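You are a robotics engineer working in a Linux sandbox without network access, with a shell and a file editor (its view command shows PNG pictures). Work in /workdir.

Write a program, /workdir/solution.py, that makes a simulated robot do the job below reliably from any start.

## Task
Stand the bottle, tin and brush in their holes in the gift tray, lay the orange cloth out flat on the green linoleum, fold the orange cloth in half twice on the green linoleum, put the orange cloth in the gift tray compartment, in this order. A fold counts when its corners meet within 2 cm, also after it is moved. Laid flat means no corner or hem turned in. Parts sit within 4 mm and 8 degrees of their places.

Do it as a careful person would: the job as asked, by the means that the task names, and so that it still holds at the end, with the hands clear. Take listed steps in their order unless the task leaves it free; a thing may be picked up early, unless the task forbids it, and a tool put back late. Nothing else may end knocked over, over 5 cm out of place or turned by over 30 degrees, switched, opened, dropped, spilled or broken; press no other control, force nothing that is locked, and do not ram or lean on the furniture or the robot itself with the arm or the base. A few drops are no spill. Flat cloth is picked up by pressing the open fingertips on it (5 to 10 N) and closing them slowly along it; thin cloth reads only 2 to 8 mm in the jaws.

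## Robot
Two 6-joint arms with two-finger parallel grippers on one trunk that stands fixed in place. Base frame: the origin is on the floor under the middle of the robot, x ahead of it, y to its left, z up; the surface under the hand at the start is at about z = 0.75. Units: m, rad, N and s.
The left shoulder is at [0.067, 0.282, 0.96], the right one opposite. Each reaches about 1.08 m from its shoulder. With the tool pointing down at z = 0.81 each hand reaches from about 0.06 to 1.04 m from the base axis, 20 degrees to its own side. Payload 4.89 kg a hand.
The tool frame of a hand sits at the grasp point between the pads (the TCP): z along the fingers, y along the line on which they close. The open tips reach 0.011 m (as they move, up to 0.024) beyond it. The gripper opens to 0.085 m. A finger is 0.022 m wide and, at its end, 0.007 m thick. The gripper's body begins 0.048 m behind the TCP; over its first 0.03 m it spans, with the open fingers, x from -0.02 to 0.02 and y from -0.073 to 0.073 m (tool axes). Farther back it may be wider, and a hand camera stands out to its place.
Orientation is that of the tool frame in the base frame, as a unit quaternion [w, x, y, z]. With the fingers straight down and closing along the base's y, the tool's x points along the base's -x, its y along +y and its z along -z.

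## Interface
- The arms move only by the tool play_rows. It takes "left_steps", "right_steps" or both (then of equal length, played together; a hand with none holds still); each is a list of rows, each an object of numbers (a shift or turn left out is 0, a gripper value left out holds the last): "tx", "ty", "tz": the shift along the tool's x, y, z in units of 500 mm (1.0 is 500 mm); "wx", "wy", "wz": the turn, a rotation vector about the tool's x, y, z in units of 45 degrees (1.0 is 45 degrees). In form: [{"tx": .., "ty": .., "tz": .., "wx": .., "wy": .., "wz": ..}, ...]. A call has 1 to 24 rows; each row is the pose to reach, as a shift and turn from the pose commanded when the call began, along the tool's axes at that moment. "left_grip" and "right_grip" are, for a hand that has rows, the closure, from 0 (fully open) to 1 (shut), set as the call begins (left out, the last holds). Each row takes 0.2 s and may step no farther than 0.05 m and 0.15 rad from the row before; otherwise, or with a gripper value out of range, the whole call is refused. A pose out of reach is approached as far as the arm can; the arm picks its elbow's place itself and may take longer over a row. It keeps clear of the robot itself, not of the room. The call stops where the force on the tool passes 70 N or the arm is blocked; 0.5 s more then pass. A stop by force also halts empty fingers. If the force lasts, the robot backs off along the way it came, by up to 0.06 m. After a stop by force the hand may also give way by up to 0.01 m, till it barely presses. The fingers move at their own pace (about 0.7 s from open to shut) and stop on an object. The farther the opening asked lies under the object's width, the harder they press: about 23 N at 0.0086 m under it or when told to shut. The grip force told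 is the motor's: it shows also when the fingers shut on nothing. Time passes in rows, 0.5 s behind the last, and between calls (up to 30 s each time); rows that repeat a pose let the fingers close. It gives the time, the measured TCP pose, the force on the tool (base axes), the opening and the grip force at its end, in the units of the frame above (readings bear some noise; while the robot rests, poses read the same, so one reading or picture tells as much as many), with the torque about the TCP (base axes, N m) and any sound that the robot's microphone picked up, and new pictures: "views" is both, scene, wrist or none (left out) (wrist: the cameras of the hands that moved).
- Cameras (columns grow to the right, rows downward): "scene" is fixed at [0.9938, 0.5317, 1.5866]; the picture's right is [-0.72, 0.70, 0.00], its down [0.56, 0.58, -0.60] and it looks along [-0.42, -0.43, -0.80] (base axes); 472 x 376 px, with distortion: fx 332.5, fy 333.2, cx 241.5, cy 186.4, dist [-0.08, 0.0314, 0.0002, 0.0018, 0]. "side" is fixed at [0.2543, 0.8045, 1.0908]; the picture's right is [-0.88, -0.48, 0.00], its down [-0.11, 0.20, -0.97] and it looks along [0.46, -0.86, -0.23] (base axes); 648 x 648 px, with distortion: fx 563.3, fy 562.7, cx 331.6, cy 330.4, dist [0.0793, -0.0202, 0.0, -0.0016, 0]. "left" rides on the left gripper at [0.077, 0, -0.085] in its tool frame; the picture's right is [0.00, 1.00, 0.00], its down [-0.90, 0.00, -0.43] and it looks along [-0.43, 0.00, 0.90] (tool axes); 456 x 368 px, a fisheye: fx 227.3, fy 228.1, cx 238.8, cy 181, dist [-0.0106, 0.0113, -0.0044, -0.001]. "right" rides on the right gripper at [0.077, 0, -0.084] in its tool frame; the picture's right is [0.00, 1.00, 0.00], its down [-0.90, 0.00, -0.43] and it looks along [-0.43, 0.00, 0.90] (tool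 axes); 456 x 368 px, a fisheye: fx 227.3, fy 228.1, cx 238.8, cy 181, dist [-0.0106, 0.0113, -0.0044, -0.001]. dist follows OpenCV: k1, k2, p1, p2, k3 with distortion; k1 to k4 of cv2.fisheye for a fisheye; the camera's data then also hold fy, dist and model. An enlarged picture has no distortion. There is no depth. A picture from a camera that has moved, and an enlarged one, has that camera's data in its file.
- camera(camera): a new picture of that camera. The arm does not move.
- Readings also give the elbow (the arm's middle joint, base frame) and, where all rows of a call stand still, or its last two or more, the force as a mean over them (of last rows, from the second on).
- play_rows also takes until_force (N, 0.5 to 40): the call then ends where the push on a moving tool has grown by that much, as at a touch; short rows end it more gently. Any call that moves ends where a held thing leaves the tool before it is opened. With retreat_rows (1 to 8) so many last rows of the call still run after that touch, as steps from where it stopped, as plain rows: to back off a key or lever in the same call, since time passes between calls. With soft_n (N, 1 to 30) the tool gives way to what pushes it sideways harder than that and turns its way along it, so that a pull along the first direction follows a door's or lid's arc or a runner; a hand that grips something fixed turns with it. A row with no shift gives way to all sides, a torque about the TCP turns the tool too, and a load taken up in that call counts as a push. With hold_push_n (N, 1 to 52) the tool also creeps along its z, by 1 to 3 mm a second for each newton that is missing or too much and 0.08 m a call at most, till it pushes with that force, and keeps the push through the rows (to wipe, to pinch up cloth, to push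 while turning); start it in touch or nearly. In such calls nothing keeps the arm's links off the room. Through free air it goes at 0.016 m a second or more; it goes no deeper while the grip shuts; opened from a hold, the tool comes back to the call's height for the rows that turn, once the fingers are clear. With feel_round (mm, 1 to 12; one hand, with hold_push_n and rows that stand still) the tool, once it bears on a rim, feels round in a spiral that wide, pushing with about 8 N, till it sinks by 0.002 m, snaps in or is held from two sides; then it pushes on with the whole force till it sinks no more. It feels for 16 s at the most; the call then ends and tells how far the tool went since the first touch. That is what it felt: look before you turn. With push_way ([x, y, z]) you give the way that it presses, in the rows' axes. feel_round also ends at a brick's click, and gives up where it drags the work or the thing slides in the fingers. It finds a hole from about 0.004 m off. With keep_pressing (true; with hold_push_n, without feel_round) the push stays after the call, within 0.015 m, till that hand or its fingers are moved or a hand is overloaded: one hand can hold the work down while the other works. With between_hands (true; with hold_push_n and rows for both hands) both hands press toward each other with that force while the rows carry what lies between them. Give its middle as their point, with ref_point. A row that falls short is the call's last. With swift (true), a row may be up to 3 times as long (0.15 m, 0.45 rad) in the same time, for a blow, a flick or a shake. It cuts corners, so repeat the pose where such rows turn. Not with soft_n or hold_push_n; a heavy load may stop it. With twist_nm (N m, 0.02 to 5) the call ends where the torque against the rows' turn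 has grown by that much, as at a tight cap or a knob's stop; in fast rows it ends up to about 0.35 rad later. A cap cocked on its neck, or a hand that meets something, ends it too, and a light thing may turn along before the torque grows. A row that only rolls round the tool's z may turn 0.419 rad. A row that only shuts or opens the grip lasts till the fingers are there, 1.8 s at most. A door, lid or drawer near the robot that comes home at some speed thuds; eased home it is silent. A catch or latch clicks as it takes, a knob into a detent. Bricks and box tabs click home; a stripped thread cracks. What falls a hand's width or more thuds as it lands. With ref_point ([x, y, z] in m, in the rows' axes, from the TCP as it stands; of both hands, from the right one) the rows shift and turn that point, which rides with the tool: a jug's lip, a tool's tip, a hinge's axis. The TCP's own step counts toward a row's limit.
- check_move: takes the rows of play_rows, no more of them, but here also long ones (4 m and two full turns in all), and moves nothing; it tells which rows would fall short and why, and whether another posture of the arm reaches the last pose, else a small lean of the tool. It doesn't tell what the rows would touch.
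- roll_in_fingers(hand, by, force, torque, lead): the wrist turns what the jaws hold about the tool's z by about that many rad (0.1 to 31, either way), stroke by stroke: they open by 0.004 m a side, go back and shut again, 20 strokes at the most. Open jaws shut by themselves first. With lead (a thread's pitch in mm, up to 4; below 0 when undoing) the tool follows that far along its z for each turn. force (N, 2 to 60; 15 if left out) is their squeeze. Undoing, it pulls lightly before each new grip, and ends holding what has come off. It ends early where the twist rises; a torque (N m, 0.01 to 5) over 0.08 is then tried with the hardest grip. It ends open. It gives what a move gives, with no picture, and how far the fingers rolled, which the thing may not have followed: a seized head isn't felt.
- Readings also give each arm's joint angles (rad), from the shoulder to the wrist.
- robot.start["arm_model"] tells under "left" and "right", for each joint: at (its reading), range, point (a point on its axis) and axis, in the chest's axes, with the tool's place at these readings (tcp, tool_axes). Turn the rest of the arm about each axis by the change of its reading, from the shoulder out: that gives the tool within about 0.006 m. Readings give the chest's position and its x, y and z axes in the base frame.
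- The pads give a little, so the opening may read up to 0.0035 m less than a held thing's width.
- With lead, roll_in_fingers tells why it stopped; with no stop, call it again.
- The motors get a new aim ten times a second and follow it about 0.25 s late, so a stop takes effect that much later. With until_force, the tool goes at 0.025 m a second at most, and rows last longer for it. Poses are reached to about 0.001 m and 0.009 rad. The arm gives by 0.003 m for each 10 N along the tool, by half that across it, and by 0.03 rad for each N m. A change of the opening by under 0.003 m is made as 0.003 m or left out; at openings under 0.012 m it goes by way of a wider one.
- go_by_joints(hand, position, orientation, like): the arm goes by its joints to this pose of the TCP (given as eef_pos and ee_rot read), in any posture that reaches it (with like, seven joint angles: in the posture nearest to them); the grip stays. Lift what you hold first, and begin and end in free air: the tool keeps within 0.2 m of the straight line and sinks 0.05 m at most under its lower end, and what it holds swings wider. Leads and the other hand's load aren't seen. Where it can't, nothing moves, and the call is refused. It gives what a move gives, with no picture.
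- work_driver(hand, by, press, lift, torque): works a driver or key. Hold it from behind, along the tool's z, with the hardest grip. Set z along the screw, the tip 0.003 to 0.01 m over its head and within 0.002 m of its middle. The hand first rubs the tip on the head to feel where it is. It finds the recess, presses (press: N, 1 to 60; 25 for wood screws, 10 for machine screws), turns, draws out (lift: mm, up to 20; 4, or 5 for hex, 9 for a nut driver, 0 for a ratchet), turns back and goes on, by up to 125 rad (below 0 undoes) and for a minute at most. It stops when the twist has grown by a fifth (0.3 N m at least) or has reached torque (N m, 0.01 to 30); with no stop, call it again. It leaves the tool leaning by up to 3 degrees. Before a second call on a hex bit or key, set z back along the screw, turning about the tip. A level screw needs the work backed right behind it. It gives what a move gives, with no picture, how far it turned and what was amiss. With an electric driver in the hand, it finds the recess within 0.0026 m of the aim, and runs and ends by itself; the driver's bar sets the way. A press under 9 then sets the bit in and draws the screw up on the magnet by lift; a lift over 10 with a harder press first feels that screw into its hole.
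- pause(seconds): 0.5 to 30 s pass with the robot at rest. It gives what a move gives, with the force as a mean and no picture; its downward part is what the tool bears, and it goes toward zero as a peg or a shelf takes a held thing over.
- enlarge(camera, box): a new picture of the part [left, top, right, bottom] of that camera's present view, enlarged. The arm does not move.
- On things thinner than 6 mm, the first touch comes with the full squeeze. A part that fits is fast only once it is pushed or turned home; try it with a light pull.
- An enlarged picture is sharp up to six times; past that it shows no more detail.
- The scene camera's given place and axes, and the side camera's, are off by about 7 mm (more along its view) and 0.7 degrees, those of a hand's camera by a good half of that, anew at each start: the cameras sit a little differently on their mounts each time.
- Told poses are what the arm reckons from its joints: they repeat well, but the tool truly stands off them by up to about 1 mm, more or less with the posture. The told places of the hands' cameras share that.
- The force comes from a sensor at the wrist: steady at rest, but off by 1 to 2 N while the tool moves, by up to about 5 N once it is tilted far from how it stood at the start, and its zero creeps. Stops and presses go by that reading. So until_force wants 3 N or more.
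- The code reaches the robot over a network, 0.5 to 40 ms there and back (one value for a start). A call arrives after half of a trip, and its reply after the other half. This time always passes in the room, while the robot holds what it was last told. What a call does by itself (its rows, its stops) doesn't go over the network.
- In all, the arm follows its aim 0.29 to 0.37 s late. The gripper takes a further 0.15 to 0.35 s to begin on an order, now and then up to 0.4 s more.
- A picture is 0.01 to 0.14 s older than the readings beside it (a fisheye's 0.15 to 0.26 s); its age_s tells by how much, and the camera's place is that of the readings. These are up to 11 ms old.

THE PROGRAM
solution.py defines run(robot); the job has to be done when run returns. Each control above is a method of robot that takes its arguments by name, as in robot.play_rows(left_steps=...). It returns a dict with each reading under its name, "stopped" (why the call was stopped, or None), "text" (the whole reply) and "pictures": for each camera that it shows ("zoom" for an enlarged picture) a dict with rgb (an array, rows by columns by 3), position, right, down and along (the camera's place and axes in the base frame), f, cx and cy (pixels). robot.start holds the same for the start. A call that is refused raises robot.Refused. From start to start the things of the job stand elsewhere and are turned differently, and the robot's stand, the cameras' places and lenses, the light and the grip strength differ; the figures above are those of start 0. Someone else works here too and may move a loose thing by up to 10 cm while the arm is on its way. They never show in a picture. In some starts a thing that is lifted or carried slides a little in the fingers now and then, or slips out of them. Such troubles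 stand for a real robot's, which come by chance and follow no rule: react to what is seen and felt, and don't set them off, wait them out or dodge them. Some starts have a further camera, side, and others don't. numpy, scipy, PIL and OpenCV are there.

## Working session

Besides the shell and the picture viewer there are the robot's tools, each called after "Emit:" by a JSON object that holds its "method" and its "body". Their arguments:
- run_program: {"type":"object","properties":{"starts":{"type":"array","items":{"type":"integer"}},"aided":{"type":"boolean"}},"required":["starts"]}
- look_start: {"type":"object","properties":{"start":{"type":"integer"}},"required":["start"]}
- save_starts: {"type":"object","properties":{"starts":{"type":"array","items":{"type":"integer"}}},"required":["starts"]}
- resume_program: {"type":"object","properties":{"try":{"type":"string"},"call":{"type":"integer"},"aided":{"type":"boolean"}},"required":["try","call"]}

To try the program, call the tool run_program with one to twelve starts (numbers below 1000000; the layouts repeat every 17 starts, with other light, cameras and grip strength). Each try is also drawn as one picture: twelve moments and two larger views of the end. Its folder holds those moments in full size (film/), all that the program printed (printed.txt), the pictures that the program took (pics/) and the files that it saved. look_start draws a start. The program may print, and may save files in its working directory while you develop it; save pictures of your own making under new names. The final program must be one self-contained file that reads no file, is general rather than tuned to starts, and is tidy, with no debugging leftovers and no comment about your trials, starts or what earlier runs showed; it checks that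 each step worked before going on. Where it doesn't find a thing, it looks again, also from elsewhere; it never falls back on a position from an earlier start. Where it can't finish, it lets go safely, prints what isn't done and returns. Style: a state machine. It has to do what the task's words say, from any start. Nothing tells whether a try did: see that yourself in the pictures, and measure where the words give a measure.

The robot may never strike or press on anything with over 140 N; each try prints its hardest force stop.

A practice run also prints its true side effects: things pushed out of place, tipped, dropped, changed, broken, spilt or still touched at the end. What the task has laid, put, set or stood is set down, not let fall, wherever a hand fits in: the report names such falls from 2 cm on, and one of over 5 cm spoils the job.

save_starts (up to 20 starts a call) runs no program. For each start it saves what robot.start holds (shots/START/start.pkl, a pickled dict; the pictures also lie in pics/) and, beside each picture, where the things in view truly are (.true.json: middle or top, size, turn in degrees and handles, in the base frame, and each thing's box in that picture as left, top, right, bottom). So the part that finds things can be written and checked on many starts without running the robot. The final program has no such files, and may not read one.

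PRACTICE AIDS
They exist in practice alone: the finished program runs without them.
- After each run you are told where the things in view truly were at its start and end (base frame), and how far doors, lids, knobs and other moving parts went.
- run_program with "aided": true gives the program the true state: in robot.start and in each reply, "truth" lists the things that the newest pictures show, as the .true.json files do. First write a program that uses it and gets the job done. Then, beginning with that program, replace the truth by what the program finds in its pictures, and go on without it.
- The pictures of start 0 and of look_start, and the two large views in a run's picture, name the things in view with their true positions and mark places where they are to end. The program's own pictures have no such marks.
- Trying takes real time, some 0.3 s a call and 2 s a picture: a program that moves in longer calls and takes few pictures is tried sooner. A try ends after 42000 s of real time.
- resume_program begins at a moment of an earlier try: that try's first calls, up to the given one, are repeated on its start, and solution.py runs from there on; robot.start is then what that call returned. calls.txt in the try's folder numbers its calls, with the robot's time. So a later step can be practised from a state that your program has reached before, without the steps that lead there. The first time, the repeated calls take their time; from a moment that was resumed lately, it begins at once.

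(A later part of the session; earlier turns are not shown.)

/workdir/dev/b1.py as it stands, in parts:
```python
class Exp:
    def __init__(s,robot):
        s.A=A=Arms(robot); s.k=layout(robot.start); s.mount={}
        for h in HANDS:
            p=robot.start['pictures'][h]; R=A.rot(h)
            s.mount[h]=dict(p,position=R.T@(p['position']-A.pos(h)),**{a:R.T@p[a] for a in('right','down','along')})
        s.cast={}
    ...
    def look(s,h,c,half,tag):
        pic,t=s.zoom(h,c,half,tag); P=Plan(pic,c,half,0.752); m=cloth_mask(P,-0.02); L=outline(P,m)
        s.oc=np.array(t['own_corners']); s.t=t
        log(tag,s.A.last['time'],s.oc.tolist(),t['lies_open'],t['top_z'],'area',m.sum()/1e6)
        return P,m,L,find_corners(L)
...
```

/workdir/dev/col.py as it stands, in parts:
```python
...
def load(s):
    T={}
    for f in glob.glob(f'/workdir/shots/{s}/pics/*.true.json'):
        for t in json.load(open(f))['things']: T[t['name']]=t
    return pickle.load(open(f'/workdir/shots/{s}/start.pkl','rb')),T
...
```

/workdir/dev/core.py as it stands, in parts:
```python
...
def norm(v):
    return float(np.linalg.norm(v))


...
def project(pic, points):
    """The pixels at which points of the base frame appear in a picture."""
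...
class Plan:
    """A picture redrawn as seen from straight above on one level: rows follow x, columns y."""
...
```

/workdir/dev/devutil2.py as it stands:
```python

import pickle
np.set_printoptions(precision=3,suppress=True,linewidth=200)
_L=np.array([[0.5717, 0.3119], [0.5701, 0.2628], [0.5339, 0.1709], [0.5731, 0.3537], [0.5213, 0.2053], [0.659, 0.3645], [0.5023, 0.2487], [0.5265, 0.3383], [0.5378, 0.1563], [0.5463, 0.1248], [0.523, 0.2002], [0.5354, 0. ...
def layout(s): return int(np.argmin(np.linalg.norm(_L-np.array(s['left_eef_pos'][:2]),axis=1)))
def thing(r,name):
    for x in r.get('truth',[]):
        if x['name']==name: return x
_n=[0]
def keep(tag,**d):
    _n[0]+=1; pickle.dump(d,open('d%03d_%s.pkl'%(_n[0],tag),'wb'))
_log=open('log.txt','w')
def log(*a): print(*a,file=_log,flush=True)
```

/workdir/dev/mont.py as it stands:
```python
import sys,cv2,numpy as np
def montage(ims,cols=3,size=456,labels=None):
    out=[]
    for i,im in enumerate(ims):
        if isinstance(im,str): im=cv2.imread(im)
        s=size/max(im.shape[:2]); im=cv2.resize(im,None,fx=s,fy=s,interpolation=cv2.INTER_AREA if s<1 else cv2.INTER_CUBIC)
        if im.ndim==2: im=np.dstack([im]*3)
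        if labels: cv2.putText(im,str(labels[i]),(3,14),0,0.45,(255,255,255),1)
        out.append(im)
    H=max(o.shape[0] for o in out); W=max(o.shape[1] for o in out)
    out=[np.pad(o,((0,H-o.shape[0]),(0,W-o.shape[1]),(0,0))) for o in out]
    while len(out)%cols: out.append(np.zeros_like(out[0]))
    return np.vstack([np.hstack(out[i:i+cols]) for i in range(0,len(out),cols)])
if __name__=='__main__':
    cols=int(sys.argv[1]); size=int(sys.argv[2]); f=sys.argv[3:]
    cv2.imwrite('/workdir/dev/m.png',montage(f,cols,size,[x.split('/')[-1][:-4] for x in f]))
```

Emit:
{"method": "run_program", "body": {"starts": [0,1,2,3,4,5,6,7,8,9,10,11], "aided": true}}

```text
start 0: the program ran to its end; ended at 115 s after 73 calls; force stops 2, the hardest at 73 N; side effects: none; picture: runs/007_start0/film.png
truly, at the start (base frame, m): oak gift tray middle [0.809, -0.081, 0.765], turned -56.0 degrees; oil bottle middle [0.768, -0.329, 0.794], turned 12.0 degrees; beeswax tin middle [0.582, -0.21, 0.765], turned -164.0 degrees; wax brush middle [0.636, -0.4, 0.77], turned -16.0 degrees; orange cloth middle [0.762, 0.362, 0.767], its own corners [[0.705, 0.289, 0.751], [0.757, 0.349, 0.751], [0.776, 0.478, 0.751], [0.785, 0.302, 0.76]], 21% lying open; green linoleum top [0.74, 0.12, 0.75], turned -90.0 degrees; gift tray compartment top [0.836, -0.062, 0.755], turned -56.0 degrees; walnut finial middle [0.72, -0.48, 0.993], turned -90.0 degrees; crest rail middle [0.72, -0.54, 0.968], turned -90.0 degrees; chair spindle middle [0.72, -0.51, 0.904], turned -90.0 degrees; chair spindle middle [0.72, -0.54, 0.904], turned -90.0 degrees; walnut finial middle [0.72, -0.6, 0.993], turned -90.0 degrees; chair spindle middle [0.72, -0.57, 0.904], turned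 -90.0 degrees; doll chair middle [0.67, -0.54, 0.871], turned -90.0 degrees; scrap tray middle [0.91, -0.37, 0.765], turned -90.0 degrees
truly, at the end (base frame, m): oak gift tray middle [0.602, -0.03, 0.767], turned -52.0 degrees; oil bottle middle [0.768, -0.329, 0.794], turned 12.0 degrees; beeswax tin middle [0.583, -0.212, 0.765], turned -163.0 degrees; wax brush middle [0.636, -0.4, 0.77], turned -16.0 degrees; orange cloth middle [0.637, 0.196, 0.754], its own corners [[0.556, 0.132, 0.751], [0.568, 0.074, 0.751], [0.584, 0.329, 0.751], [0.627, 0.309, 0.754]], 44% lying open; green linoleum top [0.74, 0.12, 0.75], turned -90.0 degrees; gift tray compartment top [0.629, -0.01, 0.757], turned -52.0 degrees; walnut finial middle [0.72, -0.48, 0.993], turned -90.0 degrees; chair spindle middle [0.72, -0.51, 0.904], turned -90.0 degrees; crest rail middle [0.72, -0.54, 0.968], turned -90.0 degrees; chair spindle middle [0.72, -0.54, 0.904], turned -90.0 degrees; doll chair middle [0.67, -0.54, 0.871], turned -90.0 degrees
C2:2.4 P:2.4 C3:3.6 open0.91 diag/0.8 F1:2.7,7.2 err [[0.043, -0.021, 0.004], [-0.011, 0.057, 0.0]] F2:0.0

start 1: the program ran to its end; ended at 81 s after 53 calls; force stops 0; side effects: none; picture: runs/007_start1/film.png
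truly, at the start (base frame, m): oak gift tray middle [0.767, -0.159, 0.765], turned -3.0 degrees; oil bottle middle [0.589, -0.364, 0.794], turned -98.0 degrees; beeswax tin middle [0.754, -0.367, 0.765], turned 166.0 degrees; wax brush middle [0.61, -0.243, 0.77], turned -64.0 degrees; orange cloth middle [0.75, 0.291, 0.766], its own corners [[0.67, 0.237, 0.751], [0.732, 0.286, 0.751], [0.799, 0.399, 0.751], [0.763, 0.216, 0.776]], 22% lying open; green linoleum top [0.74, 0.02, 0.75], turned -90.0 degrees; gift tray compartment top [0.769, -0.126, 0.755], turned -3.0 degrees; walnut finial middle [0.72, -0.58, 0.993], turned -90.0 degrees; chair spindle middle [0.72, -0.61, 0.904], turned -90.0 degrees; crest rail middle [0.72, -0.64, 0.968], turned -90.0 degrees; chair spindle middle [0.72, -0.64, 0.904], turned -90.0 degrees; doll chair middle [0.67, -0.64, 0.871], turned -90.0 degrees; chair spindle middle [0.72, -0.67, 0.904], turned -90.0 degrees; walnut finial middle [0.72, -0.7, 0.993], turned -90.0 degrees; scrap tray middle [0.91, -0.47, 0.765], turned -90.0 degrees
truly, at the end (base frame, m): oak gift tray middle [0.767, -0.159, 0.765], turned -3.0 degrees; oil bottle middle [0.589, -0.364, 0.794], turned -98.0 degrees; beeswax tin middle [0.754, -0.367, 0.765], turned 166.0 degrees; wax brush middle [0.61, -0.243, 0.77], turned -64.0 degrees; orange cloth middle [0.717, 0.086, 0.756], its own corners [[0.829, -0.025, 0.774], [0.592, 0.002, 0.751], [0.582, 0.207, 0.751], [0.813, 0.2, 0.751]], 79% lying open; green linoleum top [0.74, 0.02, 0.75], turned -90.0 degrees; gift tray compartment top [0.769, -0.126, 0.755], turned -3.0 degrees; walnut finial middle [0.72, -0.58, 0.993], turned -90.0 degrees; chair spindle middle [0.72, -0.61, 0.904], turned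 -90.0 degrees; crest rail middle [0.72, -0.64, 0.968], turned -90.0 degrees; chair spindle middle [0.72, -0.64, 0.904], turned -90.0 degrees; doll chair middle [0.67, -0.64, 0.871], turned -90.0 degrees
C2:1.9 P:3.5 C3:2.7 open0.79

start 2: the program ran to its end; ended at 81 s after 53 calls; force stops 0; side effects: none; picture: runs/007_start2/film.png
truly, at the start (base frame, m): oak gift tray middle [0.832, -0.234, 0.765], turned -84.0 degrees; oil bottle middle [0.76, -0.416, 0.794], turned -124.0 degrees; beeswax tin middle [0.637, -0.14, 0.765], turned -164.0 degrees; wax brush middle [0.633, -0.312, 0.77], turned 40.0 degrees; orange cloth middle [0.782, 0.41, 0.768], its own corners [[0.669, 0.375, 0.77], [0.775, 0.418, 0.751], [0.792, 0.506, 0.751], [0.742, 0.344, 0.776]], 25% lying open; green linoleum top [0.79, 0.07, 0.75], turned -90.0 degrees; gift tray compartment top [0.865, -0.23, 0.755], turned -84.0 degrees; walnut finial middle [0.77, -0.53, 0.993], turned -90.0 degrees; chair spindle middle [0.77, -0.56, 0.904], turned -90.0 degrees; crest rail middle [0.77, -0.59, 0.968], turned -90.0 degrees; chair spindle middle [0.77, -0.59, 0.904], turned -90.0 degrees; doll chair middle [0.72, -0.59, 0.871], turned -90.0 degrees; chair spindle middle [0.77, -0.62, 0.904], turned -90.0 degrees; walnut finial middle [0.77, -0.65, 0.993], turned -90.0 degrees
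truly, at the end (base frame, m): oak gift tray middle [0.832, -0.234, 0.765], turned -84.0 degrees; oil bottle middle [0.76, -0.416, 0.794], turned -124.0 degrees; beeswax tin middle [0.637, -0.14, 0.765], turned -164.0 degrees; wax brush middle [0.633, -0.312, 0.77], turned 40.0 degrees; orange cloth middle [0.71, 0.14, 0.759], its own corners [[0.884, 0.083, 0.751], [0.643, 0.037, 0.751], [0.643, 0.261, 0.753], [0.662, 0.103, 0.756]], 48% lying open; green linoleum top [0.79, 0.07, 0.75], turned -90.0 degrees; gift tray compartment top [0.865, -0.23, 0.755], turned -84.0 degrees; walnut finial middle [0.77, -0.53, 0.993], turned -90.0 degrees; chair spindle middle [0.77, -0.56, 0.904], turned -90.0 degrees; crest rail middle [0.77, -0.59, 0.968], turned -90.0 degrees
C2:3.3 P:4.0 C3:2.4 open0.48

start 3: the program ran to its end; ended at 136 s after 79 calls; force stops 0; side effects: none; picture: runs/007_start3/film.png
truly, at the start (base frame, m): oak gift tray middle [0.831, -0.155, 0.765], turned 76.0 degrees; oil bottle middle [0.584, -0.274, 0.794], turned -34.0 degrees; beeswax tin middle [0.6, -0.101, 0.765], turned -102.0 degrees; wax brush middle [0.573, -0.195, 0.77], turned 106.0 degrees; orange cloth middle [0.765, 0.367, 0.769], its own corners [[0.683, 0.302, 0.751], [0.753, 0.35, 0.751], [0.79, 0.477, 0.751], [0.797, 0.303, 0.751]], 22% lying open; green linoleum top [0.74, 0.12, 0.75], turned -90.0 degrees; gift tray compartment top [0.799, -0.147, 0.755], turned 76.0 degrees; chair spindle middle [0.72, -0.51, 0.904], turned -90.0 degrees; crest rail middle [0.72, -0.54, 0.968], turned -90.0 degrees; chair spindle middle [0.72, -0.54, 0.904], turned -90.0 degrees; doll chair middle [0.67, -0.54, 0.871], turned -90.0 degrees; chair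 spindle middle [0.72, -0.57, 0.904], turned -90.0 degrees; walnut finial middle [0.72, -0.6, 0.993], turned -90.0 degrees
truly, at the end (base frame, m): oak gift tray middle [0.831, -0.155, 0.765], turned 76.0 degrees; oil bottle middle [0.584, -0.274, 0.794], turned -34.0 degrees; beeswax tin middle [0.6, -0.101, 0.765], turned -102.0 degrees; wax brush middle [0.573, -0.195, 0.77], turned 106.0 degrees; orange cloth middle [0.712, 0.181, 0.753], its own corners [[0.781, 0.044, 0.751], [0.585, 0.093, 0.751], [0.577, 0.298, 0.751], [0.794, 0.312, 0.751]], 81% lying open; green linoleum top [0.74, 0.12, 0.75], turned -90.0 degrees; gift tray compartment top [0.799, -0.147, 0.755], turned 76.0 degrees; walnut finial middle [0.72, -0.48, 0.993], turned -90.0 degrees; chair spindle middle [0.72, -0.51, 0.904], turned -90.0 degrees; crest rail middle [0.72, -0.54, 0.968], turned -90.0 degrees; chair spindle middle [0.72, -0.54, 0.904], turned -90.0 degrees; doll chair middle [0.67, -0.54, 0.871], turned -90.0 degrees
C2:2.3 P:2.0 C3:2.3 open0.80 re:2.7,3.1 open0.80 re:2.3,3.5 open0.81

start 4: the program ran to its end; ended at 163 s after 103 calls; force stops 0; side effects: none; picture: runs/007_start4/film.png
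truly, at the start (base frame, m): oak gift tray middle [0.875, -0.195, 0.765], turned -82.0 degrees; oil bottle middle [0.646, -0.472, 0.794], turned 147.0 degrees; beeswax tin middle [0.652, -0.235, 0.765], turned -131.0 degrees; wax brush middle [0.773, -0.46, 0.77], turned -114.0 degrees; orange cloth middle [0.759, 0.273, 0.769], its own corners [[0.672, 0.238, 0.751], [0.761, 0.247, 0.751], [0.842, 0.361, 0.751], [0.748, 0.206, 0.78]], 21% lying open; green linoleum top [0.74, 0.02, 0.75], turned -90.0 degrees; gift tray compartment top [0.907, -0.191, 0.755], turned -82.0 degrees; walnut finial middle [0.72, -0.58, 0.993], turned -90.0 degrees; chair spindle middle [0.72, -0.61, 0.904], turned -90.0 degrees; crest rail middle [0.72, -0.64, 0.968], turned -90.0 degrees; chair spindle middle [0.72, -0.64, 0.904], turned -90.0 degrees; doll chair middle [0.67, -0.64, 0.871], turned -90.0 degrees; chair spindle middle [0.72, -0.67, 0.904], turned -90.0 degrees; walnut finial middle [0.72, -0.7, 0.993], turned -90.0 degrees; scrap tray middle [0.91, -0.47, 0.765], turned -90.0 degrees
truly, at the end (base frame, m): oak gift tray middle [0.875, -0.195, 0.765], turned -82.0 degrees; oil bottle middle [0.646, -0.472, 0.794], turned 147.0 degrees; beeswax tin middle [0.652, -0.235, 0.765], turned -131.0 degrees; wax brush middle [0.773, -0.46, 0.77], turned -114.0 degrees; orange cloth middle [0.903, -0.194, 0.769], its own corners [[0.841, -0.188, 0.761], [0.859, -0.152, 0.773], [0.829, -0.16, 0.756], [0.84, -0.172, 0.76]], 20% lying open; green linoleum top [0.74, 0.02, 0.75], turned -90.0 degrees; gift tray compartment top [0.907, -0.191, 0.755], turned -82.0 degrees; scrap tray middle [0.91, -0.47, 0.765], turned -90.0 degrees; walnut finial middle [0.72, -0.58,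 0.993], turned -90.0 degrees
C2:0.0 C2:2.4 P:2.4 C3:2.7 open0.88 hem/0.8 F1:2.0,2.0 err [[0.006, -0.025, 0.015], [0.006, 0.034, 0.024]] F2:3.2 spread 0.057 mid carry:7.2 spread 0.042

start 5: the program ran to its end; ended at 132 s after 83 calls; force stops 0; side effects: none; picture: runs/007_start5/film.png
truly, at the start (base frame, m): oak gift tray middle [0.792, -0.07, 0.765], turned 11.0 degrees; oil bottle middle [0.594, -0.118, 0.794], turned 136.0 degrees; beeswax tin middle [0.584, -0.269, 0.765], turned 3.0 degrees; wax brush middle [0.712, -0.302, 0.77], turned -20.0 degrees; orange cloth middle [0.79, 0.388, 0.766], its own corners [[0.717, 0.331, 0.751], [0.774, 0.371, 0.751], [0.842, 0.497, 0.751], [0.842, 0.312, 0.751]], 28% lying open; green linoleum top [0.74, 0.12, 0.75], turned -90.0 degrees; gift tray compartment top [0.786, -0.038, 0.755], turned 11.0 degrees; walnut finial middle [0.72, -0.48, 0.993], turned -90.0 degrees; crest rail middle [0.72, -0.54, 0.968], turned -90.0 degrees; chair spindle middle [0.72, -0.51, 0.904], turned -90.0 degrees; chair spindle middle [0.72, -0.54, 0.904], turned -90.0 degrees; doll chair middle [0.67, -0.54, 0.871], turned -90.0 degrees; walnut finial middle [0.72, -0.6, 0.993], turned -90.0 degrees; chair spindle middle [0.72, -0.57, 0.904], turned -90.0 degrees
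truly, at the end (base frame, m): oak gift tray middle [0.792, -0.07, 0.765], turned 11.0 degrees; oil bottle middle [0.594, -0.118, 0.794], turned 136.0 degrees; beeswax tin middle [0.584, -0.269, 0.765], turned 3.0 degrees; wax brush middle [0.712, -0.302, 0.77], turned -20.0 degrees; orange cloth middle [0.645, 0.156, 0.765], its own corners [[0.784, 0.069, 0.756], [0.591, 0.096, 0.754], [0.588, 0.28, 0.786], [0.582, 0.109, 0.751]], 31% lying open; green linoleum top [0.74, 0.12, 0.75], turned -90.0 degrees; gift tray compartment top [0.786, -0.038, 0.755], turned 11.0 degrees; walnut finial middle [0.72, -0.48, 0.993], turned -90.0 degrees; chair spindle middle [0.72, -0.51, 0.904], turned -90.0 degrees; crest rail middle [0.72, -0.54, 0.968], turned -90.0 degrees; chair spindle middle [0.72, -0.54, 0.904], turned -90.0 degrees; doll chair middle [0.67, -0.54, 0.871], turned -90.0 degrees
C2:2.8 P:2.8 C3:2.8 open0.45 re:2.5,7.6 open0.38 re:10.1,3.9 open0.31

start 6: the program ran to its end; ended at 146 s after 90 calls; force stops 0; side effects: care cloth is still touched; picture: runs/007_start6/film.png
truly, at the start (base frame, m): oak gift tray middle [0.881, -0.116, 0.765], turned -87.0 degrees; oil bottle middle [0.622, -0.321, 0.794], turned -168.0 degrees; beeswax tin middle [0.667, -0.159, 0.765], turned 9.0 degrees; wax brush middle [0.598, -0.24, 0.77], turned 80.0 degrees; orange cloth middle [0.73, 0.358, 0.766], its own corners [[0.649, 0.317, 0.751], [0.72, 0.345, 0.751], [0.816, 0.448, 0.751], [0.727, 0.291, 0.765]], 22% lying open; green linoleum top [0.74, 0.12, 0.75], turned -90.0 degrees; gift tray compartment top [0.914, -0.114, 0.755], turned -87.0 degrees; walnut finial middle [0.72, -0.48, 0.993], turned -90.0 degrees; chair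 spindle middle [0.72, -0.51, 0.904], turned -90.0 degrees; crest rail middle [0.72, -0.54, 0.968], turned -90.0 degrees; chair spindle middle [0.72, -0.54, 0.904], turned -90.0 degrees; doll chair middle [0.67, -0.54, 0.871], turned -90.0 degrees; chair spindle middle [0.72, -0.57, 0.904], turned -90.0 degrees; walnut finial middle [0.72, -0.6, 0.993], turned -90.0 degrees; scrap tray middle [0.91, -0.37, 0.765], turned -90.0 degrees
truly, at the end (base frame, m): oak gift tray middle [0.881, -0.116, 0.765], turned -87.0 degrees; oil bottle middle [0.622, -0.321, 0.794], turned -168.0 degrees; beeswax tin middle [0.667, -0.159, 0.765], turned 9.0 degrees; wax brush middle [0.598, -0.24, 0.77], turned 80.0 degrees; orange cloth middle [0.713, 0.202, 0.758], its own corners [[0.609, 0.13, 0.786], [0.644, 0.302, 0.759], [0.756, 0.288, 0.751], [0.824, 0.088, 0.751]], 67% lying open; green linoleum top [0.74, 0.12, 0.75], turned -90.0 degrees; gift tray compartment top [0.914, -0.114, 0.755], turned -87.0 degrees
C2:2.1 P:2.3 C3:2.7 open0.84 re:2.7,2.1 open0.56 re:2.3,2.7 open0.71 re:3.6,2.1

start 7: the program ran to its end; ended at 77 s after 49 calls; force stops 0; side effects: none; picture: runs/007_start7/film.png
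truly, at the start (base frame, m): oak gift tray middle [0.848, -0.09, 0.765], turned -27.0 degrees; oil bottle middle [0.595, -0.316, 0.794], turned -176.0 degrees; beeswax tin middle [0.641, -0.081, 0.765], turned -88.0 degrees; wax brush middle [0.591, -0.161, 0.77], turned 24.0 degrees; orange cloth middle [0.714, 0.407, 0.765], its own corners [[0.634, 0.353, 0.751], [0.7, 0.383, 0.751], [0.766, 0.515, 0.751], [0.757, 0.328, 0.751]], 29% lying open; green linoleum top [0.74, 0.12, 0.75], turned -90.0 degrees; gift tray compartment top [0.863, -0.061, 0.755], turned -27.0 degrees; walnut finial middle [0.72, -0.48, 0.993], turned -90.0 degrees; chair spindle middle [0.72, -0.51, 0.904], turned -90.0 degrees; crest rail middle [0.72, -0.54, 0.968], turned -90.0 degrees; chair spindle middle [0.72, -0.54, 0.904], turned -90.0 degrees; doll chair middle [0.67, -0.54, 0.871], turned -90.0 degrees; chair spindle middle [0.72, -0.57, 0.904], turned -90.0 degrees; walnut finial middle [0.72, -0.6, 0.993], turned -90.0 degrees
truly, at the end (base frame, m): oak gift tray middle [0.848, -0.09, 0.765], turned -27.0 degrees; oil bottle middle [0.595, -0.316, 0.794], turned -176.0 degrees; beeswax tin middle [0.641, -0.081, 0.765], turned -88.0 degrees; wax brush middle [0.591, -0.161, 0.77], turned 24.0 degrees; orange cloth middle [0.709, 0.184, 0.755], its own corners [[0.776, 0.037, 0.751], [0.604, 0.078, 0.751], [0.589, 0.325, 0.751], [0.79, 0.277, 0.751]], 78% lying open; green linoleum top [0.74, 0.12, 0.75], turned -90.0 degrees; gift tray compartment top [0.863, -0.061, 0.755], turned -27.0 degrees; walnut finial middle [0.72, -0.48, 0.993], turned -90.0 degrees; chair spindle middle [0.72, -0.51, 0.904], turned -90.0 degrees; crest rail middle [0.72, -0.54, 0.968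], turned -90.0 degrees; chair spindle middle [0.72, -0.54, 0.904], turned -90.0 degrees; doll chair middle [0.67, -0.54, 0.871], turned -90.0 degrees
C2:2.5 P:2.7 C3:2.5 open0.78

start 8: the program ran to its end; ended at 83 s after 53 calls; force stops 0; side effects: none; picture: runs/007_start8/film.png
truly, at the start (base frame, m): oak gift tray middle [0.888, -0.154, 0.765], turned -15.0 degrees; oil bottle middle [0.643, -0.45, 0.794], turned -145.0 degrees; beeswax tin middle [0.671, -0.2, 0.765], turned -76.0 degrees; wax brush middle [0.644, -0.341, 0.77], turned -110.0 degrees; orange cloth middle [0.776, 0.315, 0.77], its own corners [[0.716, 0.225, 0.751], [0.781, 0.307, 0.751], [0.761, 0.418, 0.751], [0.783, 0.26, 0.79]], 19% lying open; green linoleum top [0.74, 0.02, 0.75], turned -90.0 degrees; gift tray compartment top [0.897, -0.122, 0.755], turned -15.0 degrees; walnut finial middle [0.72, -0.58, 0.993], turned -90.0 degrees; chair spindle middle [0.72, -0.61, 0.904], turned -90.0 degrees; crest rail middle [0.72, -0.64, 0.968], turned -90.0 degrees; chair spindle middle [0.72, -0.64, 0.904], turned -90.0 degrees; doll chair middle [0.67, -0.64, 0.871], turned -90.0 degrees; chair spindle middle [0.72, -0.67, 0.904], turned -90.0 degrees; walnut finial middle [0.72, -0.7, 0.993], turned -90.0 degrees
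truly, at the end (base frame, m): oak gift tray middle [0.888, -0.154, 0.765], turned -15.0 degrees; oil bottle middle [0.643, -0.45, 0.794], turned -145.0 degrees; beeswax tin middle [0.671, -0.2, 0.765], turned -76.0 degrees; wax brush middle [0.644, -0.341, 0.77], turned -110.0 degrees; orange cloth middle [0.649, 0.082, 0.76], its own corners [[0.756, -0.049, 0.752], [0.596, -0.023, 0.751], [0.586, 0.217, 0.761], [0.621, 0.104, 0.751]], 41% lying open; green linoleum top [0.74, 0.02, 0.75], turned -90.0 degrees; gift tray compartment top [0.897, -0.122, 0.755], turned -15.0 degrees; walnut finial middle [0.72, -0.58, 0.993], turned -90.0 degrees; chair spindle middle [0.72, -0.61, 0.904], turned -90.0 degrees; crest rail middle [0.72, -0.64, 0.968], turned -90.0 degrees; chair spindle middle [0.72, -0.64, 0.904], turned -90.0 degrees; doll chair middle [0.67, -0.64, 0.871], turned -90.0 degrees
C2:3.1 P:3.1 C3:2.7 open0.41

start 9: the program ran to its end; ended at 104 s after 68 calls; force stops 0; side effects: none; picture: runs/007_start9/film.png
truly, at the start (base frame, m): oak gift tray middle [0.875, -0.2, 0.765], turned -110.0 degrees; oil bottle middle [0.61, -0.365, 0.794], turned -140.0 degrees; beeswax tin middle [0.619, -0.485, 0.765], turned 117.0 degrees; wax brush middle [0.662, -0.21, 0.77], turned 81.0 degrees; orange cloth middle [0.804, 0.293, 0.766], its own corners [[0.739, 0.235, 0.751], [0.8, 0.278, 0.751], [0.852, 0.399, 0.751], [0.827, 0.224, 0.751]], 27% lying open; green linoleum top [0.74, 0.02, 0.75], turned -90.0 degrees; gift tray compartment top [0.906, -0.211, 0.755], turned -110.0 degrees; walnut finial middle [0.72, -0.58, 0.993], turned -90.0 degrees; chair spindle middle [0.72, -0.61, 0.904], turned -90.0 degrees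; crest rail middle [0.72, -0.64, 0.968], turned -90.0 degrees; chair spindle middle [0.72, -0.64, 0.904], turned -90.0 degrees; doll chair middle [0.67, -0.64, 0.871], turned -90.0 degrees
truly, at the end (base frame, m): oak gift tray middle [0.875, -0.2, 0.765], turned -110.0 degrees; oil bottle middle [0.61, -0.365, 0.794], turned -140.0 degrees; beeswax tin middle [0.619, -0.485, 0.765], turned 117.0 degrees; wax brush middle [0.662, -0.21, 0.77], turned 81.0 degrees; orange cloth middle [0.708, 0.088, 0.755], its own corners [[0.81, -0.05, 0.751], [0.575, -0.018, 0.751], [0.583, 0.2, 0.751], [0.79, 0.211, 0.751]], 84% lying open; green linoleum top [0.74, 0.02, 0.75], turned -90.0 degrees; gift tray compartment top [0.906, -0.211, 0.755], turned -110.0 degrees; walnut finial middle [0.72, -0.58, 0.993], turned -90.0 degrees; chair spindle middle [0.72, -0.61, 0.904], turned -90.0 degrees; crest rail middle [0.72, -0.64, 0.968], turned -90.0 degrees; chair spindle middle [0.72, -0.64, 0.904], turned -90.0 degrees; doll chair middle [0.67, -0.64, 0.871], turned -90.0 degrees
C2:2.8 P:2.8 C3:2.3 open0.83 re:2.3,3.7 open0.84

start 10: the program ran to its end; ended at 93 s after 62 calls; force stops 0; side effects: none; picture: runs/007_start10/film.png
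truly, at the start (base frame, m): oak gift tray middle [0.928, -0.272, 0.765], turned 85.0 degrees; oil bottle middle [0.668, -0.3, 0.794], turned 21.0 degrees; beeswax tin middle [0.588, -0.235, 0.765], turned 117.0 degrees; wax brush middle [0.592, -0.416, 0.77], turned -65.0 degrees; orange cloth middle [0.718, 0.369, 0.764], its own corners [[0.65, 0.311, 0.751], [0.703, 0.354, 0.751], [0.764, 0.477, 0.751], [0.757, 0.299, 0.751]], 28% lying open; green linoleum top [0.74, 0.02, 0.75], turned -90.0 degrees; gift tray compartment top [0.895, -0.269, 0.755], turned 85.0 degrees; walnut finial middle [0.72, -0.58, 0.993], turned -90.0 degrees; crest rail middle [0.72, -0.64, 0.968], turned -90.0 degrees; chair spindle middle [0.72, -0.61, 0.904], turned -90.0 degrees; chair spindle middle [0.72, -0.64, 0.904], turned -90.0 degrees; doll chair middle [0.67, -0.64, 0.871], turned -90.0 degrees; walnut finial middle [0.72, -0.7, 0.993], turned -90.0 degrees; chair spindle middle [0.72, -0.67, 0.904], turned -90.0 degrees
truly, at the end (base frame, m): oak gift tray middle [0.928, -0.272, 0.765], turned 85.0 degrees; oil bottle middle [0.668, -0.3, 0.794], turned 21.0 degrees; beeswax tin middle [0.588, -0.235, 0.765], turned 117.0 degrees; wax brush middle [0.592, -0.416, 0.77], turned -65.0 degrees; orange cloth middle [0.73, -0.091, 0.763], its own corners [[0.578, -0.124, 0.752], [0.743, -0.06, 0.751], [0.831, -0.137, 0.753], [0.817, -0.079, 0.769]], 30% lying open; green linoleum top [0.74, 0.02, 0.75], turned -90.0 degrees; gift tray compartment top [0.895, -0.269, 0.755], turned 85.0 degrees; walnut finial middle [0.72, -0.58, 0.993], turned -90.0 degrees; chair spindle middle [0.72, -0.61, 0.904], turned -90.0 degrees; crest rail middle [0.72, -0.64, 0.968],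 turned -90.0 degrees; chair spindle middle [0.72, -0.64, 0.904], turned -90.0 degrees; doll chair middle [0.67, -0.64, 0.871], turned -90.0 degrees
C2:0.0 C2:0.7 P:2.7 C3:4.1 open0.30

start 11: the program ran to its end; ended at 130 s after 86 calls; force stops 0; side effects: care cloth is still touched; picture: runs/007_start11/film.png
truly, at the start (base frame, m): oak gift tray middle [0.821, -0.21, 0.765], turned 11.0 degrees; oil bottle middle [0.614, -0.441, 0.794], turned -101.0 degrees; beeswax tin middle [0.581, -0.224, 0.765], turned -125.0 degrees; wax brush middle [0.648, -0.333, 0.77], turned 178.0 degrees; orange cloth middle [0.68, 0.31, 0.766], its own corners [[0.617, 0.234, 0.751], [0.677, 0.29, 0.751], [0.69, 0.426, 0.751], [0.699, 0.245, 0.752]], 21% lying open; green linoleum top [0.74, 0.02, 0.75], turned -90.0 degrees; gift tray compartment top [0.814, -0.177, 0.755], turned 11.0 degrees; walnut finial middle [0.72, -0.58, 0.993], turned -90.0 degrees; crest rail middle [0.72, -0.64, 0.968], turned -90.0 degrees; chair spindle middle [0.72, -0.61, 0.904], turned -90.0 degrees; chair spindle middle [0.72, -0.64, 0.904], turned -90.0 degrees; doll chair middle [0.67, -0.64, 0.871], turned -90.0 degrees; walnut finial middle [0.72, -0.7, 0.993], turned -90.0 degrees; chair spindle middle [0.72, -0.67, 0.904], turned -90.0 degrees
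truly, at the end (base frame, m): oak gift tray middle [0.813, -0.081, 0.765], turned -8.0 degrees; oil bottle middle [0.614, -0.441, 0.794], turned -101.0 degrees; beeswax tin middle [0.581, -0.224, 0.765], turned -125.0 degrees; wax brush middle [0.648, -0.333, 0.77], turned 178.0 degrees; orange cloth middle [0.683, 0.096, 0.76], its own corners [[0.81, 0.026, 0.778], [0.778, 0.207, 0.761], [0.639, 0.211, 0.758], [0.57, -0.032, 0.751]], 68% lying open; green linoleum top [0.74, 0.02, 0.75], turned -90.0 degrees; gift tray compartment top [0.817, -0.049, 0.755], turned -8.0 degrees; log truck leaflet middle [0.969, 0.06, 0.558], turned -90.0 degrees
C2:3.6 P:2.4 C3:2.8 open0.74 re:2.4,8.0 open0.81 re:2.0,1.6 open0.75 re:2.4,3.2
```

```bash
cd /workdir
cd dev; cat > see.py <<'E'
import sys,glob,pickle,re
exec(open('/workdir/dev/core.py').read()+open('/workdir/dev/clothvis.py').read())
from mont import montage
def files(run,tags,starts=None):
    out=[]
    for d in sorted(glob.glob(f'/workdir/runs/{run}_start*'),key=lambda d:int(d.split('start')[-1])):
        k=d.split('start')[-1]
        if starts and k not in starts: continue
        for f in sorted(glob.glob(d+'/d*.pkl')):
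            if re.fullmatch(tags,f.split('/')[-1][5:-4]): out.append((k,f))
    return out
def draw(f):
    d=pickle.load(open(f,'rb')); pic=d['pic']
    t=[x for x in d.get('truth') or [] if x['name']=='orange cloth']
    if 'c' in d:
        P=Plan(pic,d['c'],d['half'],0.752); im=P.rgb[:,:,::-1].copy(); px=P.pixel
    else:
        im=pic['rgb'][:,:,::-1].copy(); px=lambda p:project(pic,p)
        if t:
            u=px(np.array(t[0]['centre'])); r=int(0.2*pic['f']/norm(pic['position']-t[0]['centre'])); o=np.maximum(u.astype(int)-r,0)
            sub=im[o[1]:o[1]+2*r,o[0]:o[0]+2*r]
            if sub.size: im=sub.copy(); px=lambda p:project(pic,p)-o
    if t:
        for i,k in enumerate(t[0]['own_corners']):
            u=tuple(px(np.array(k)).round().astype(int)); cv2.circle(im,u,2,(255,0,0),-1); cv2.putText(im,str(i),u,0,.45,(255,255,255))
    return im
if __name__=='__main__':
    F=files(sys.argv[1],sys.argv[2],sys.argv[5].split(',') if len(sys.argv)>5 else None)
    cv2.imwrite('/workdir/dev/m.png',montage([draw(f) for k,f in F],int(sys.argv[4]),int(sys.argv[3]),[k+':'+f.split('/')[-1][1:-4] for k,f in F]))
E
python3 see.py 007 'kite|wedge' 270 6; cp m.png m1.png; python3 see.py 007 'flat' 270 6
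```

```text
(no output)
```

View /workdir/dev/m1.png

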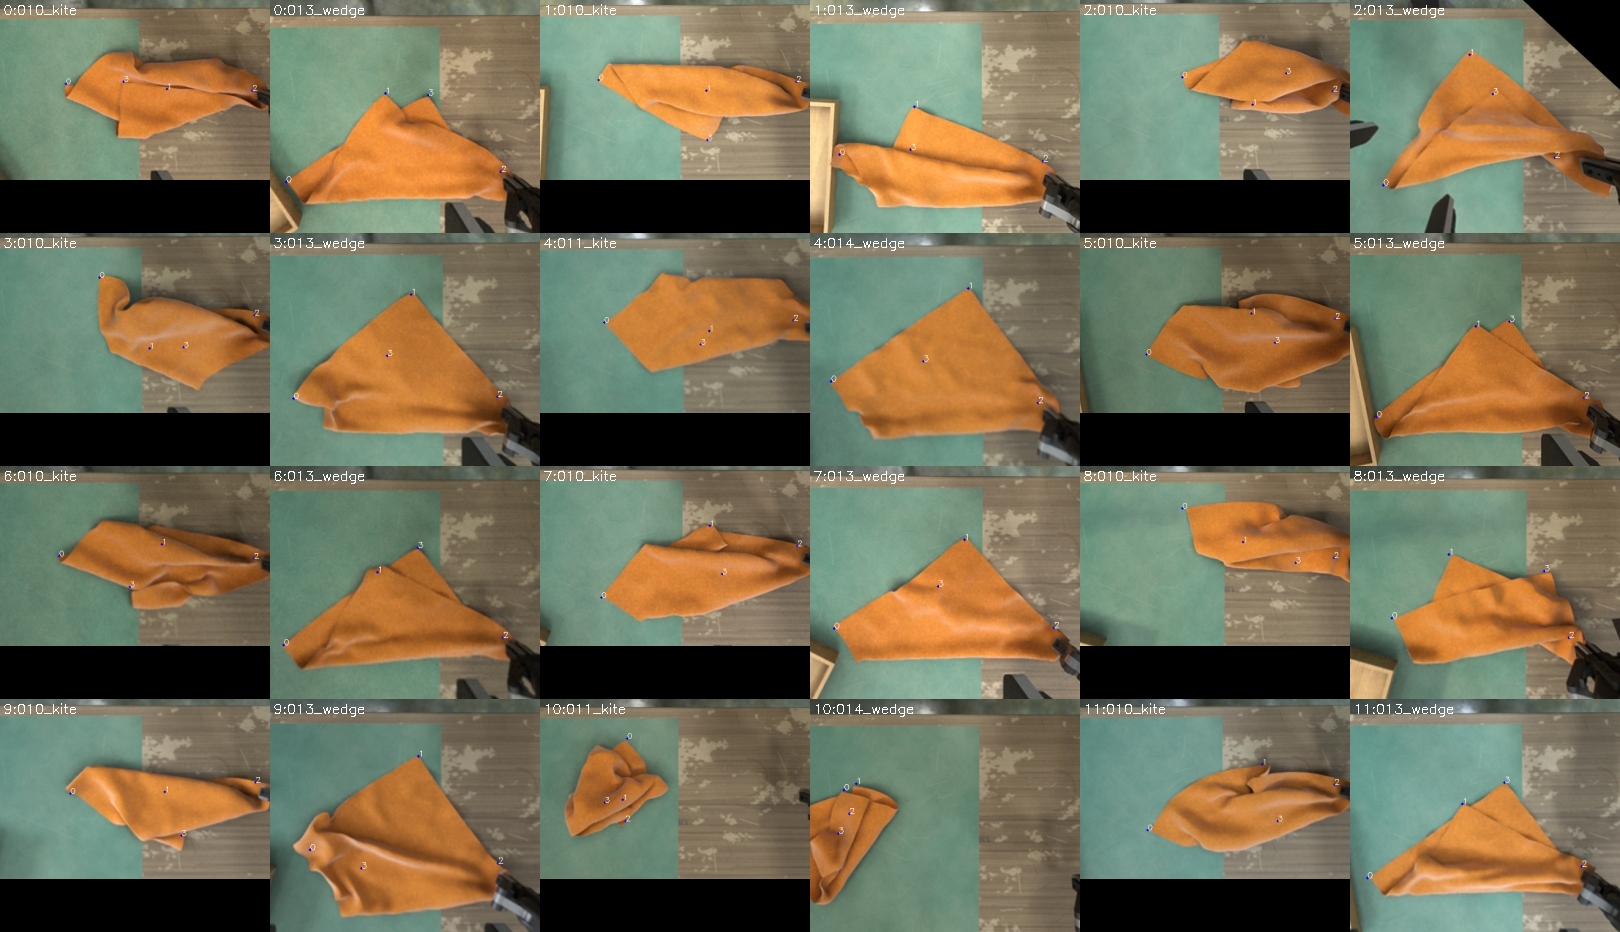

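View /workdir/dev/m.png

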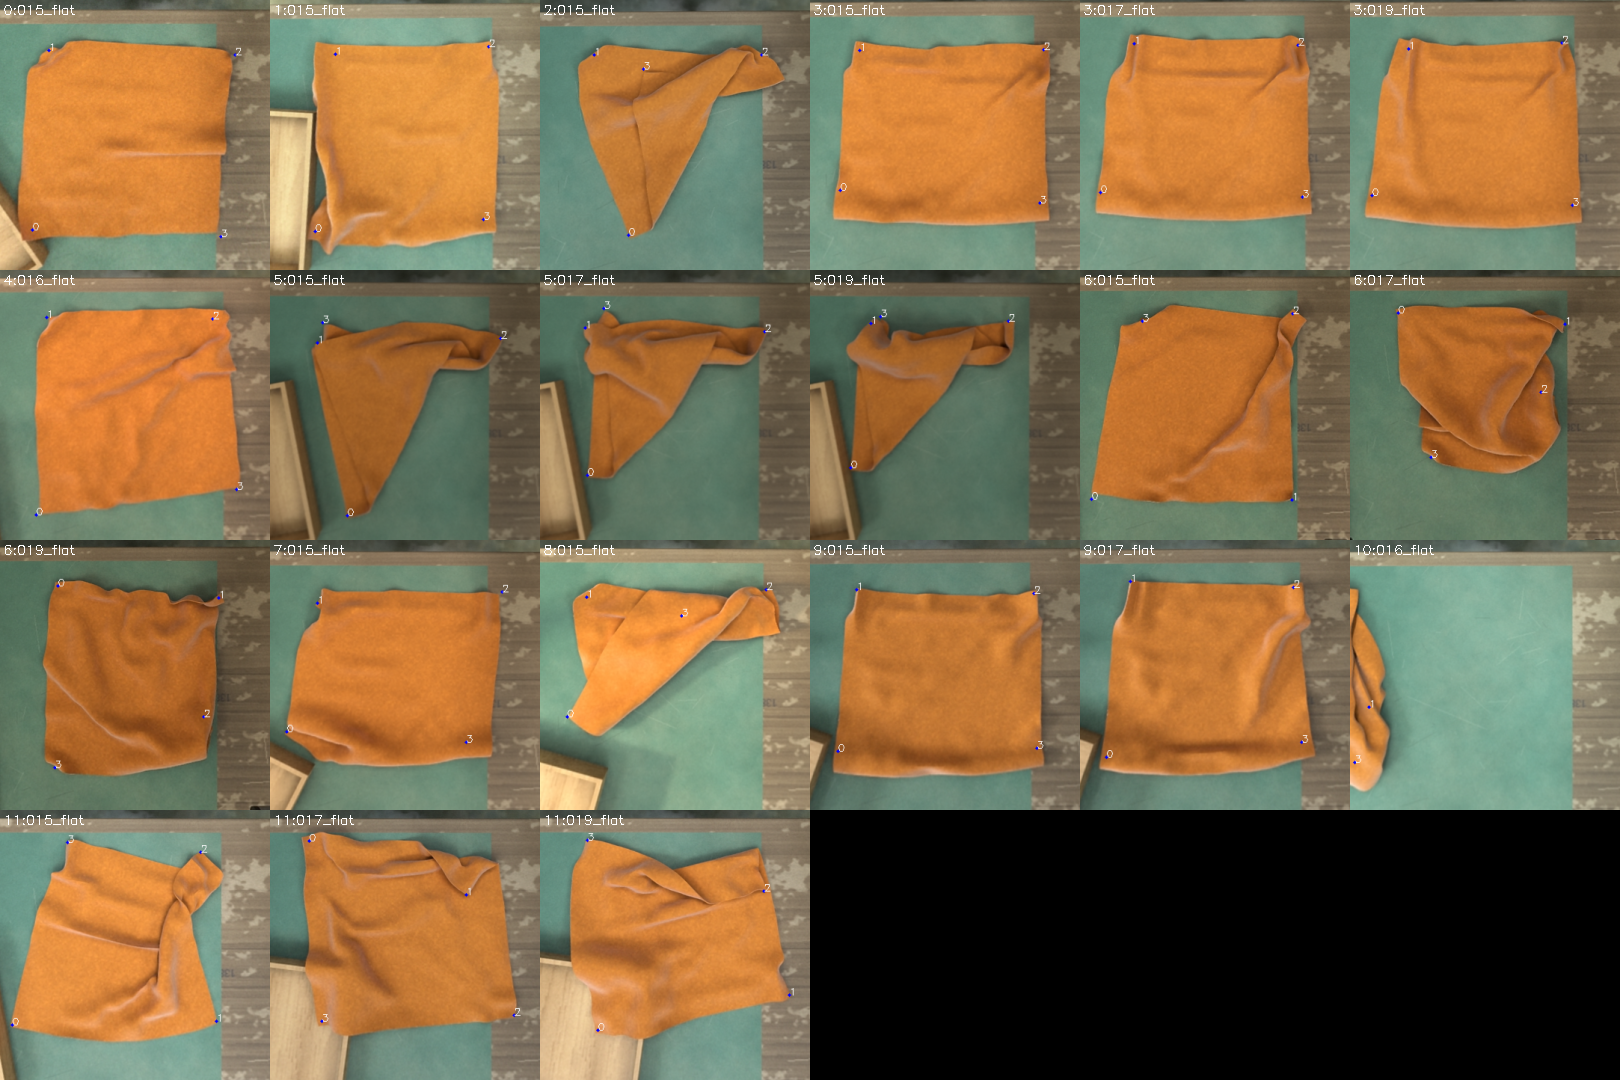

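```bash
cd /workdir; for s in 0 3 4 6 9 11; do echo == $s; grep -E '^\[|stretch|^diag|^hem' runs/007_start$s/log.txt | cut -c1-200; done; grep -A22 'adj\|^wedge' runs/007_start4/log.txt | cut -c1-220 | head -12; cd dev; python3 see.py 007 'curtain|f1held|fold1|f2held|fold2|carried|done' 300 5 0,3,4,9
```

```text
== 0
diag 0.045 0.056999999999999995 False
P stretch 0.25240128763538433 0.3011021587435068 [ 0.  -2.7 -0.4] [ 0.2  1.6 -0.3] 0.0024 0.0024 True
flat stretch 0.1955021739009569 0.2288024693922686 [ 2.6 -3.6 -0.3] [ 0.2  2.6 -0.9] 0.0024 0.0036 False
[0.254 0.243 0.249 0.244]
== 3
hem 0.04 0.052000000000000005 True
P stretch 0.22741066377810873 0.27701332097933484 [-0.3 -1.8 -0.7] [0.8 2.2 0.1] 0.0023 0.002 False
flat stretch 0.1774020856698139 0.2123076541248572 [ 0.8 -0.7  0.3] [ 0.6  1.2 -0.2] 0.0023 0.0023 False
[0.268 0.189 0.246 0.205]
flat stretch 0.15750257140758056 0.18391296854762582 [ 0.4 -1.5  0.2] [1.5 2.3 0.2] 0.0027 0.0031 True
[0.27  0.204 0.219 0.203]
flat stretch 0.13404364960713358 0.1683500222750208 [ 0.3 -1.2  1. ] [ 0.5  1.8 -0.3] 0.0023 0.0035 False
[0.268 0.202 0.205 0.217]
== 4
diag 0.045 0.040999999999999995 False
P stretch 0.2458044954837075 0.28800361108847233 [-0.2 -2.7  0.6] [ 0.   2.7 -0.4] 0.0024 0.0024 True
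flat stretch 0.1754034777306311 0.2101063064260566 [-0.6 -1.2  0.4] [-0.3  0.5  0.1] 0.0024 0.0027 False
[0.27  0.264 0.222 0.23 ]
== 6
diag 0.045 0.056999999999999995 False
P stretch 0.257502815518588 0.30520073722060376 [-0.1 -2.6  0. ] [ 0.2  2.2 -0.2] 0.0021 0.0023 True
flat stretch 0.16651561488340963 0.1963189751399492 [-1.6 -2.   1.4] [-1.3  3.3  1.7] 0.0021 0.0027 True
[0.248 0.268 0.249 0.202]
flat stretch 0.18310218458554772 0.18440661593337698 [-1.9 -3.7  1.2] [-1.2  3.9  2. ] 0.0032 0.0021 True
[0.198 0.224 0.097 0.171]
flat stretch 0.14352348239922275 0.14621422639401405 [-3.   1.3  1.3] [-0.1 -0.1  2.4] 0.0023 0.0027 True
[0.243 0.216 0.162 0.21 ]
== 9
hem 0.04 0.052000000000000005 False
P stretch 0.23650306551924438 0.27620162924935837 [ 0.  -3.1 -0.2] [-0.3  2.9 -0.2] 0.0028 0.0028 True
flat stretch 0.17610752397328175 0.21100770128125654 [ 0.2 -0.3 -0.4] [ 0.6 -0.3 -0.5] 0.0028 0.0023 False
[0.266 0.217 0.237 0.207]
flat stretch 0.14840276277751704 0.17170285379107708 [ 0.4 -1.6 -0.9] [ 1.1  1.  -0.1] 0.0023 0.0037 True
[0.262 0.237 0.218 0.207]
== 11
hem 0.04 0.065 True
P stretch 0.24280240937849026 0.29170111415625416 [-0.3 -1.8  0.2] [ 0.   1.5 -0.1] 0.0036 0.0024 False
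flat stretch 0.13950121863267004 0.16090264137048838 [-1.  -1.7  0.3] [ 0.8  1.  -0.1] 0.0036 0.0028 True
[0.255 0.273 0.227 0.178]
flat stretch 0.17751095740826817 0.21041095503799226 [-0.8 -2.5  1. ] [0.9 1.5 0. ] 0.0024 0.0024 False
[0.242 0.223 0.173 0.257]
flat stretch 0.17050991173535926 0.20450709034163098 [-0.5 -0.2  1.2] [ 0.9 -0.3 -0.2] 0.002 0.0016 False
[0.254 0.26  0.143 0.246]
wedge 64.5 [[0.752, -0.036, 0.751], [0.6, 0.188, 0.751], [0.787, 0.302, 0.776], [0.719, 0.115, 0.753]] 0.66 0.798 area 0.053566
  plan right [0.624 0.183] yaw -1.766095837723557 pitch 0 0.0944059445045109
  press 70.7 [(array([0.625, 0.183, 0.752]), array([-1.3, -1.2,  7.4]))] None
  close 72.5 [(array([0.631, 0.183, 0.752]), array([-1.1,  0.2,  8. ]), 0.0256, 1.7)] None
  close 74.3 [(array([0.638, 0.181, 0.751]), array([-1.9,  1.4,  9.4]), 0.0116, 0.4)] None
  close 75.4 [(array([0.644, 0.181, 0.751]), array([-2.1,  0.4,  7.4]), 0.0027, 3.0)] None
C3 pinched [(0.0027, 3.9)]
flat stretch 0.1754034777306311 0.2101063064260566 [-0.6 -1.2  0.4] [-0.3  0.5  0.1] 0.0024 0.0027 False
curtain [[0.897, -0.023, 0.804], [0.849, 0.002, 1.023], [0.847, 0.215, 1.029], [0.848, 0.234, 0.815]]
flat 92.3 [[0.847, -0.037, 0.752], [0.583, -0.023, 0.751], [0.585, 0.199, 0.751], [0.813, 0.231, 0.751]] 0.88 0.776 area 0.067475
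[0.27  0.264 0.222 0.23 ]
fold hem 0.8
```

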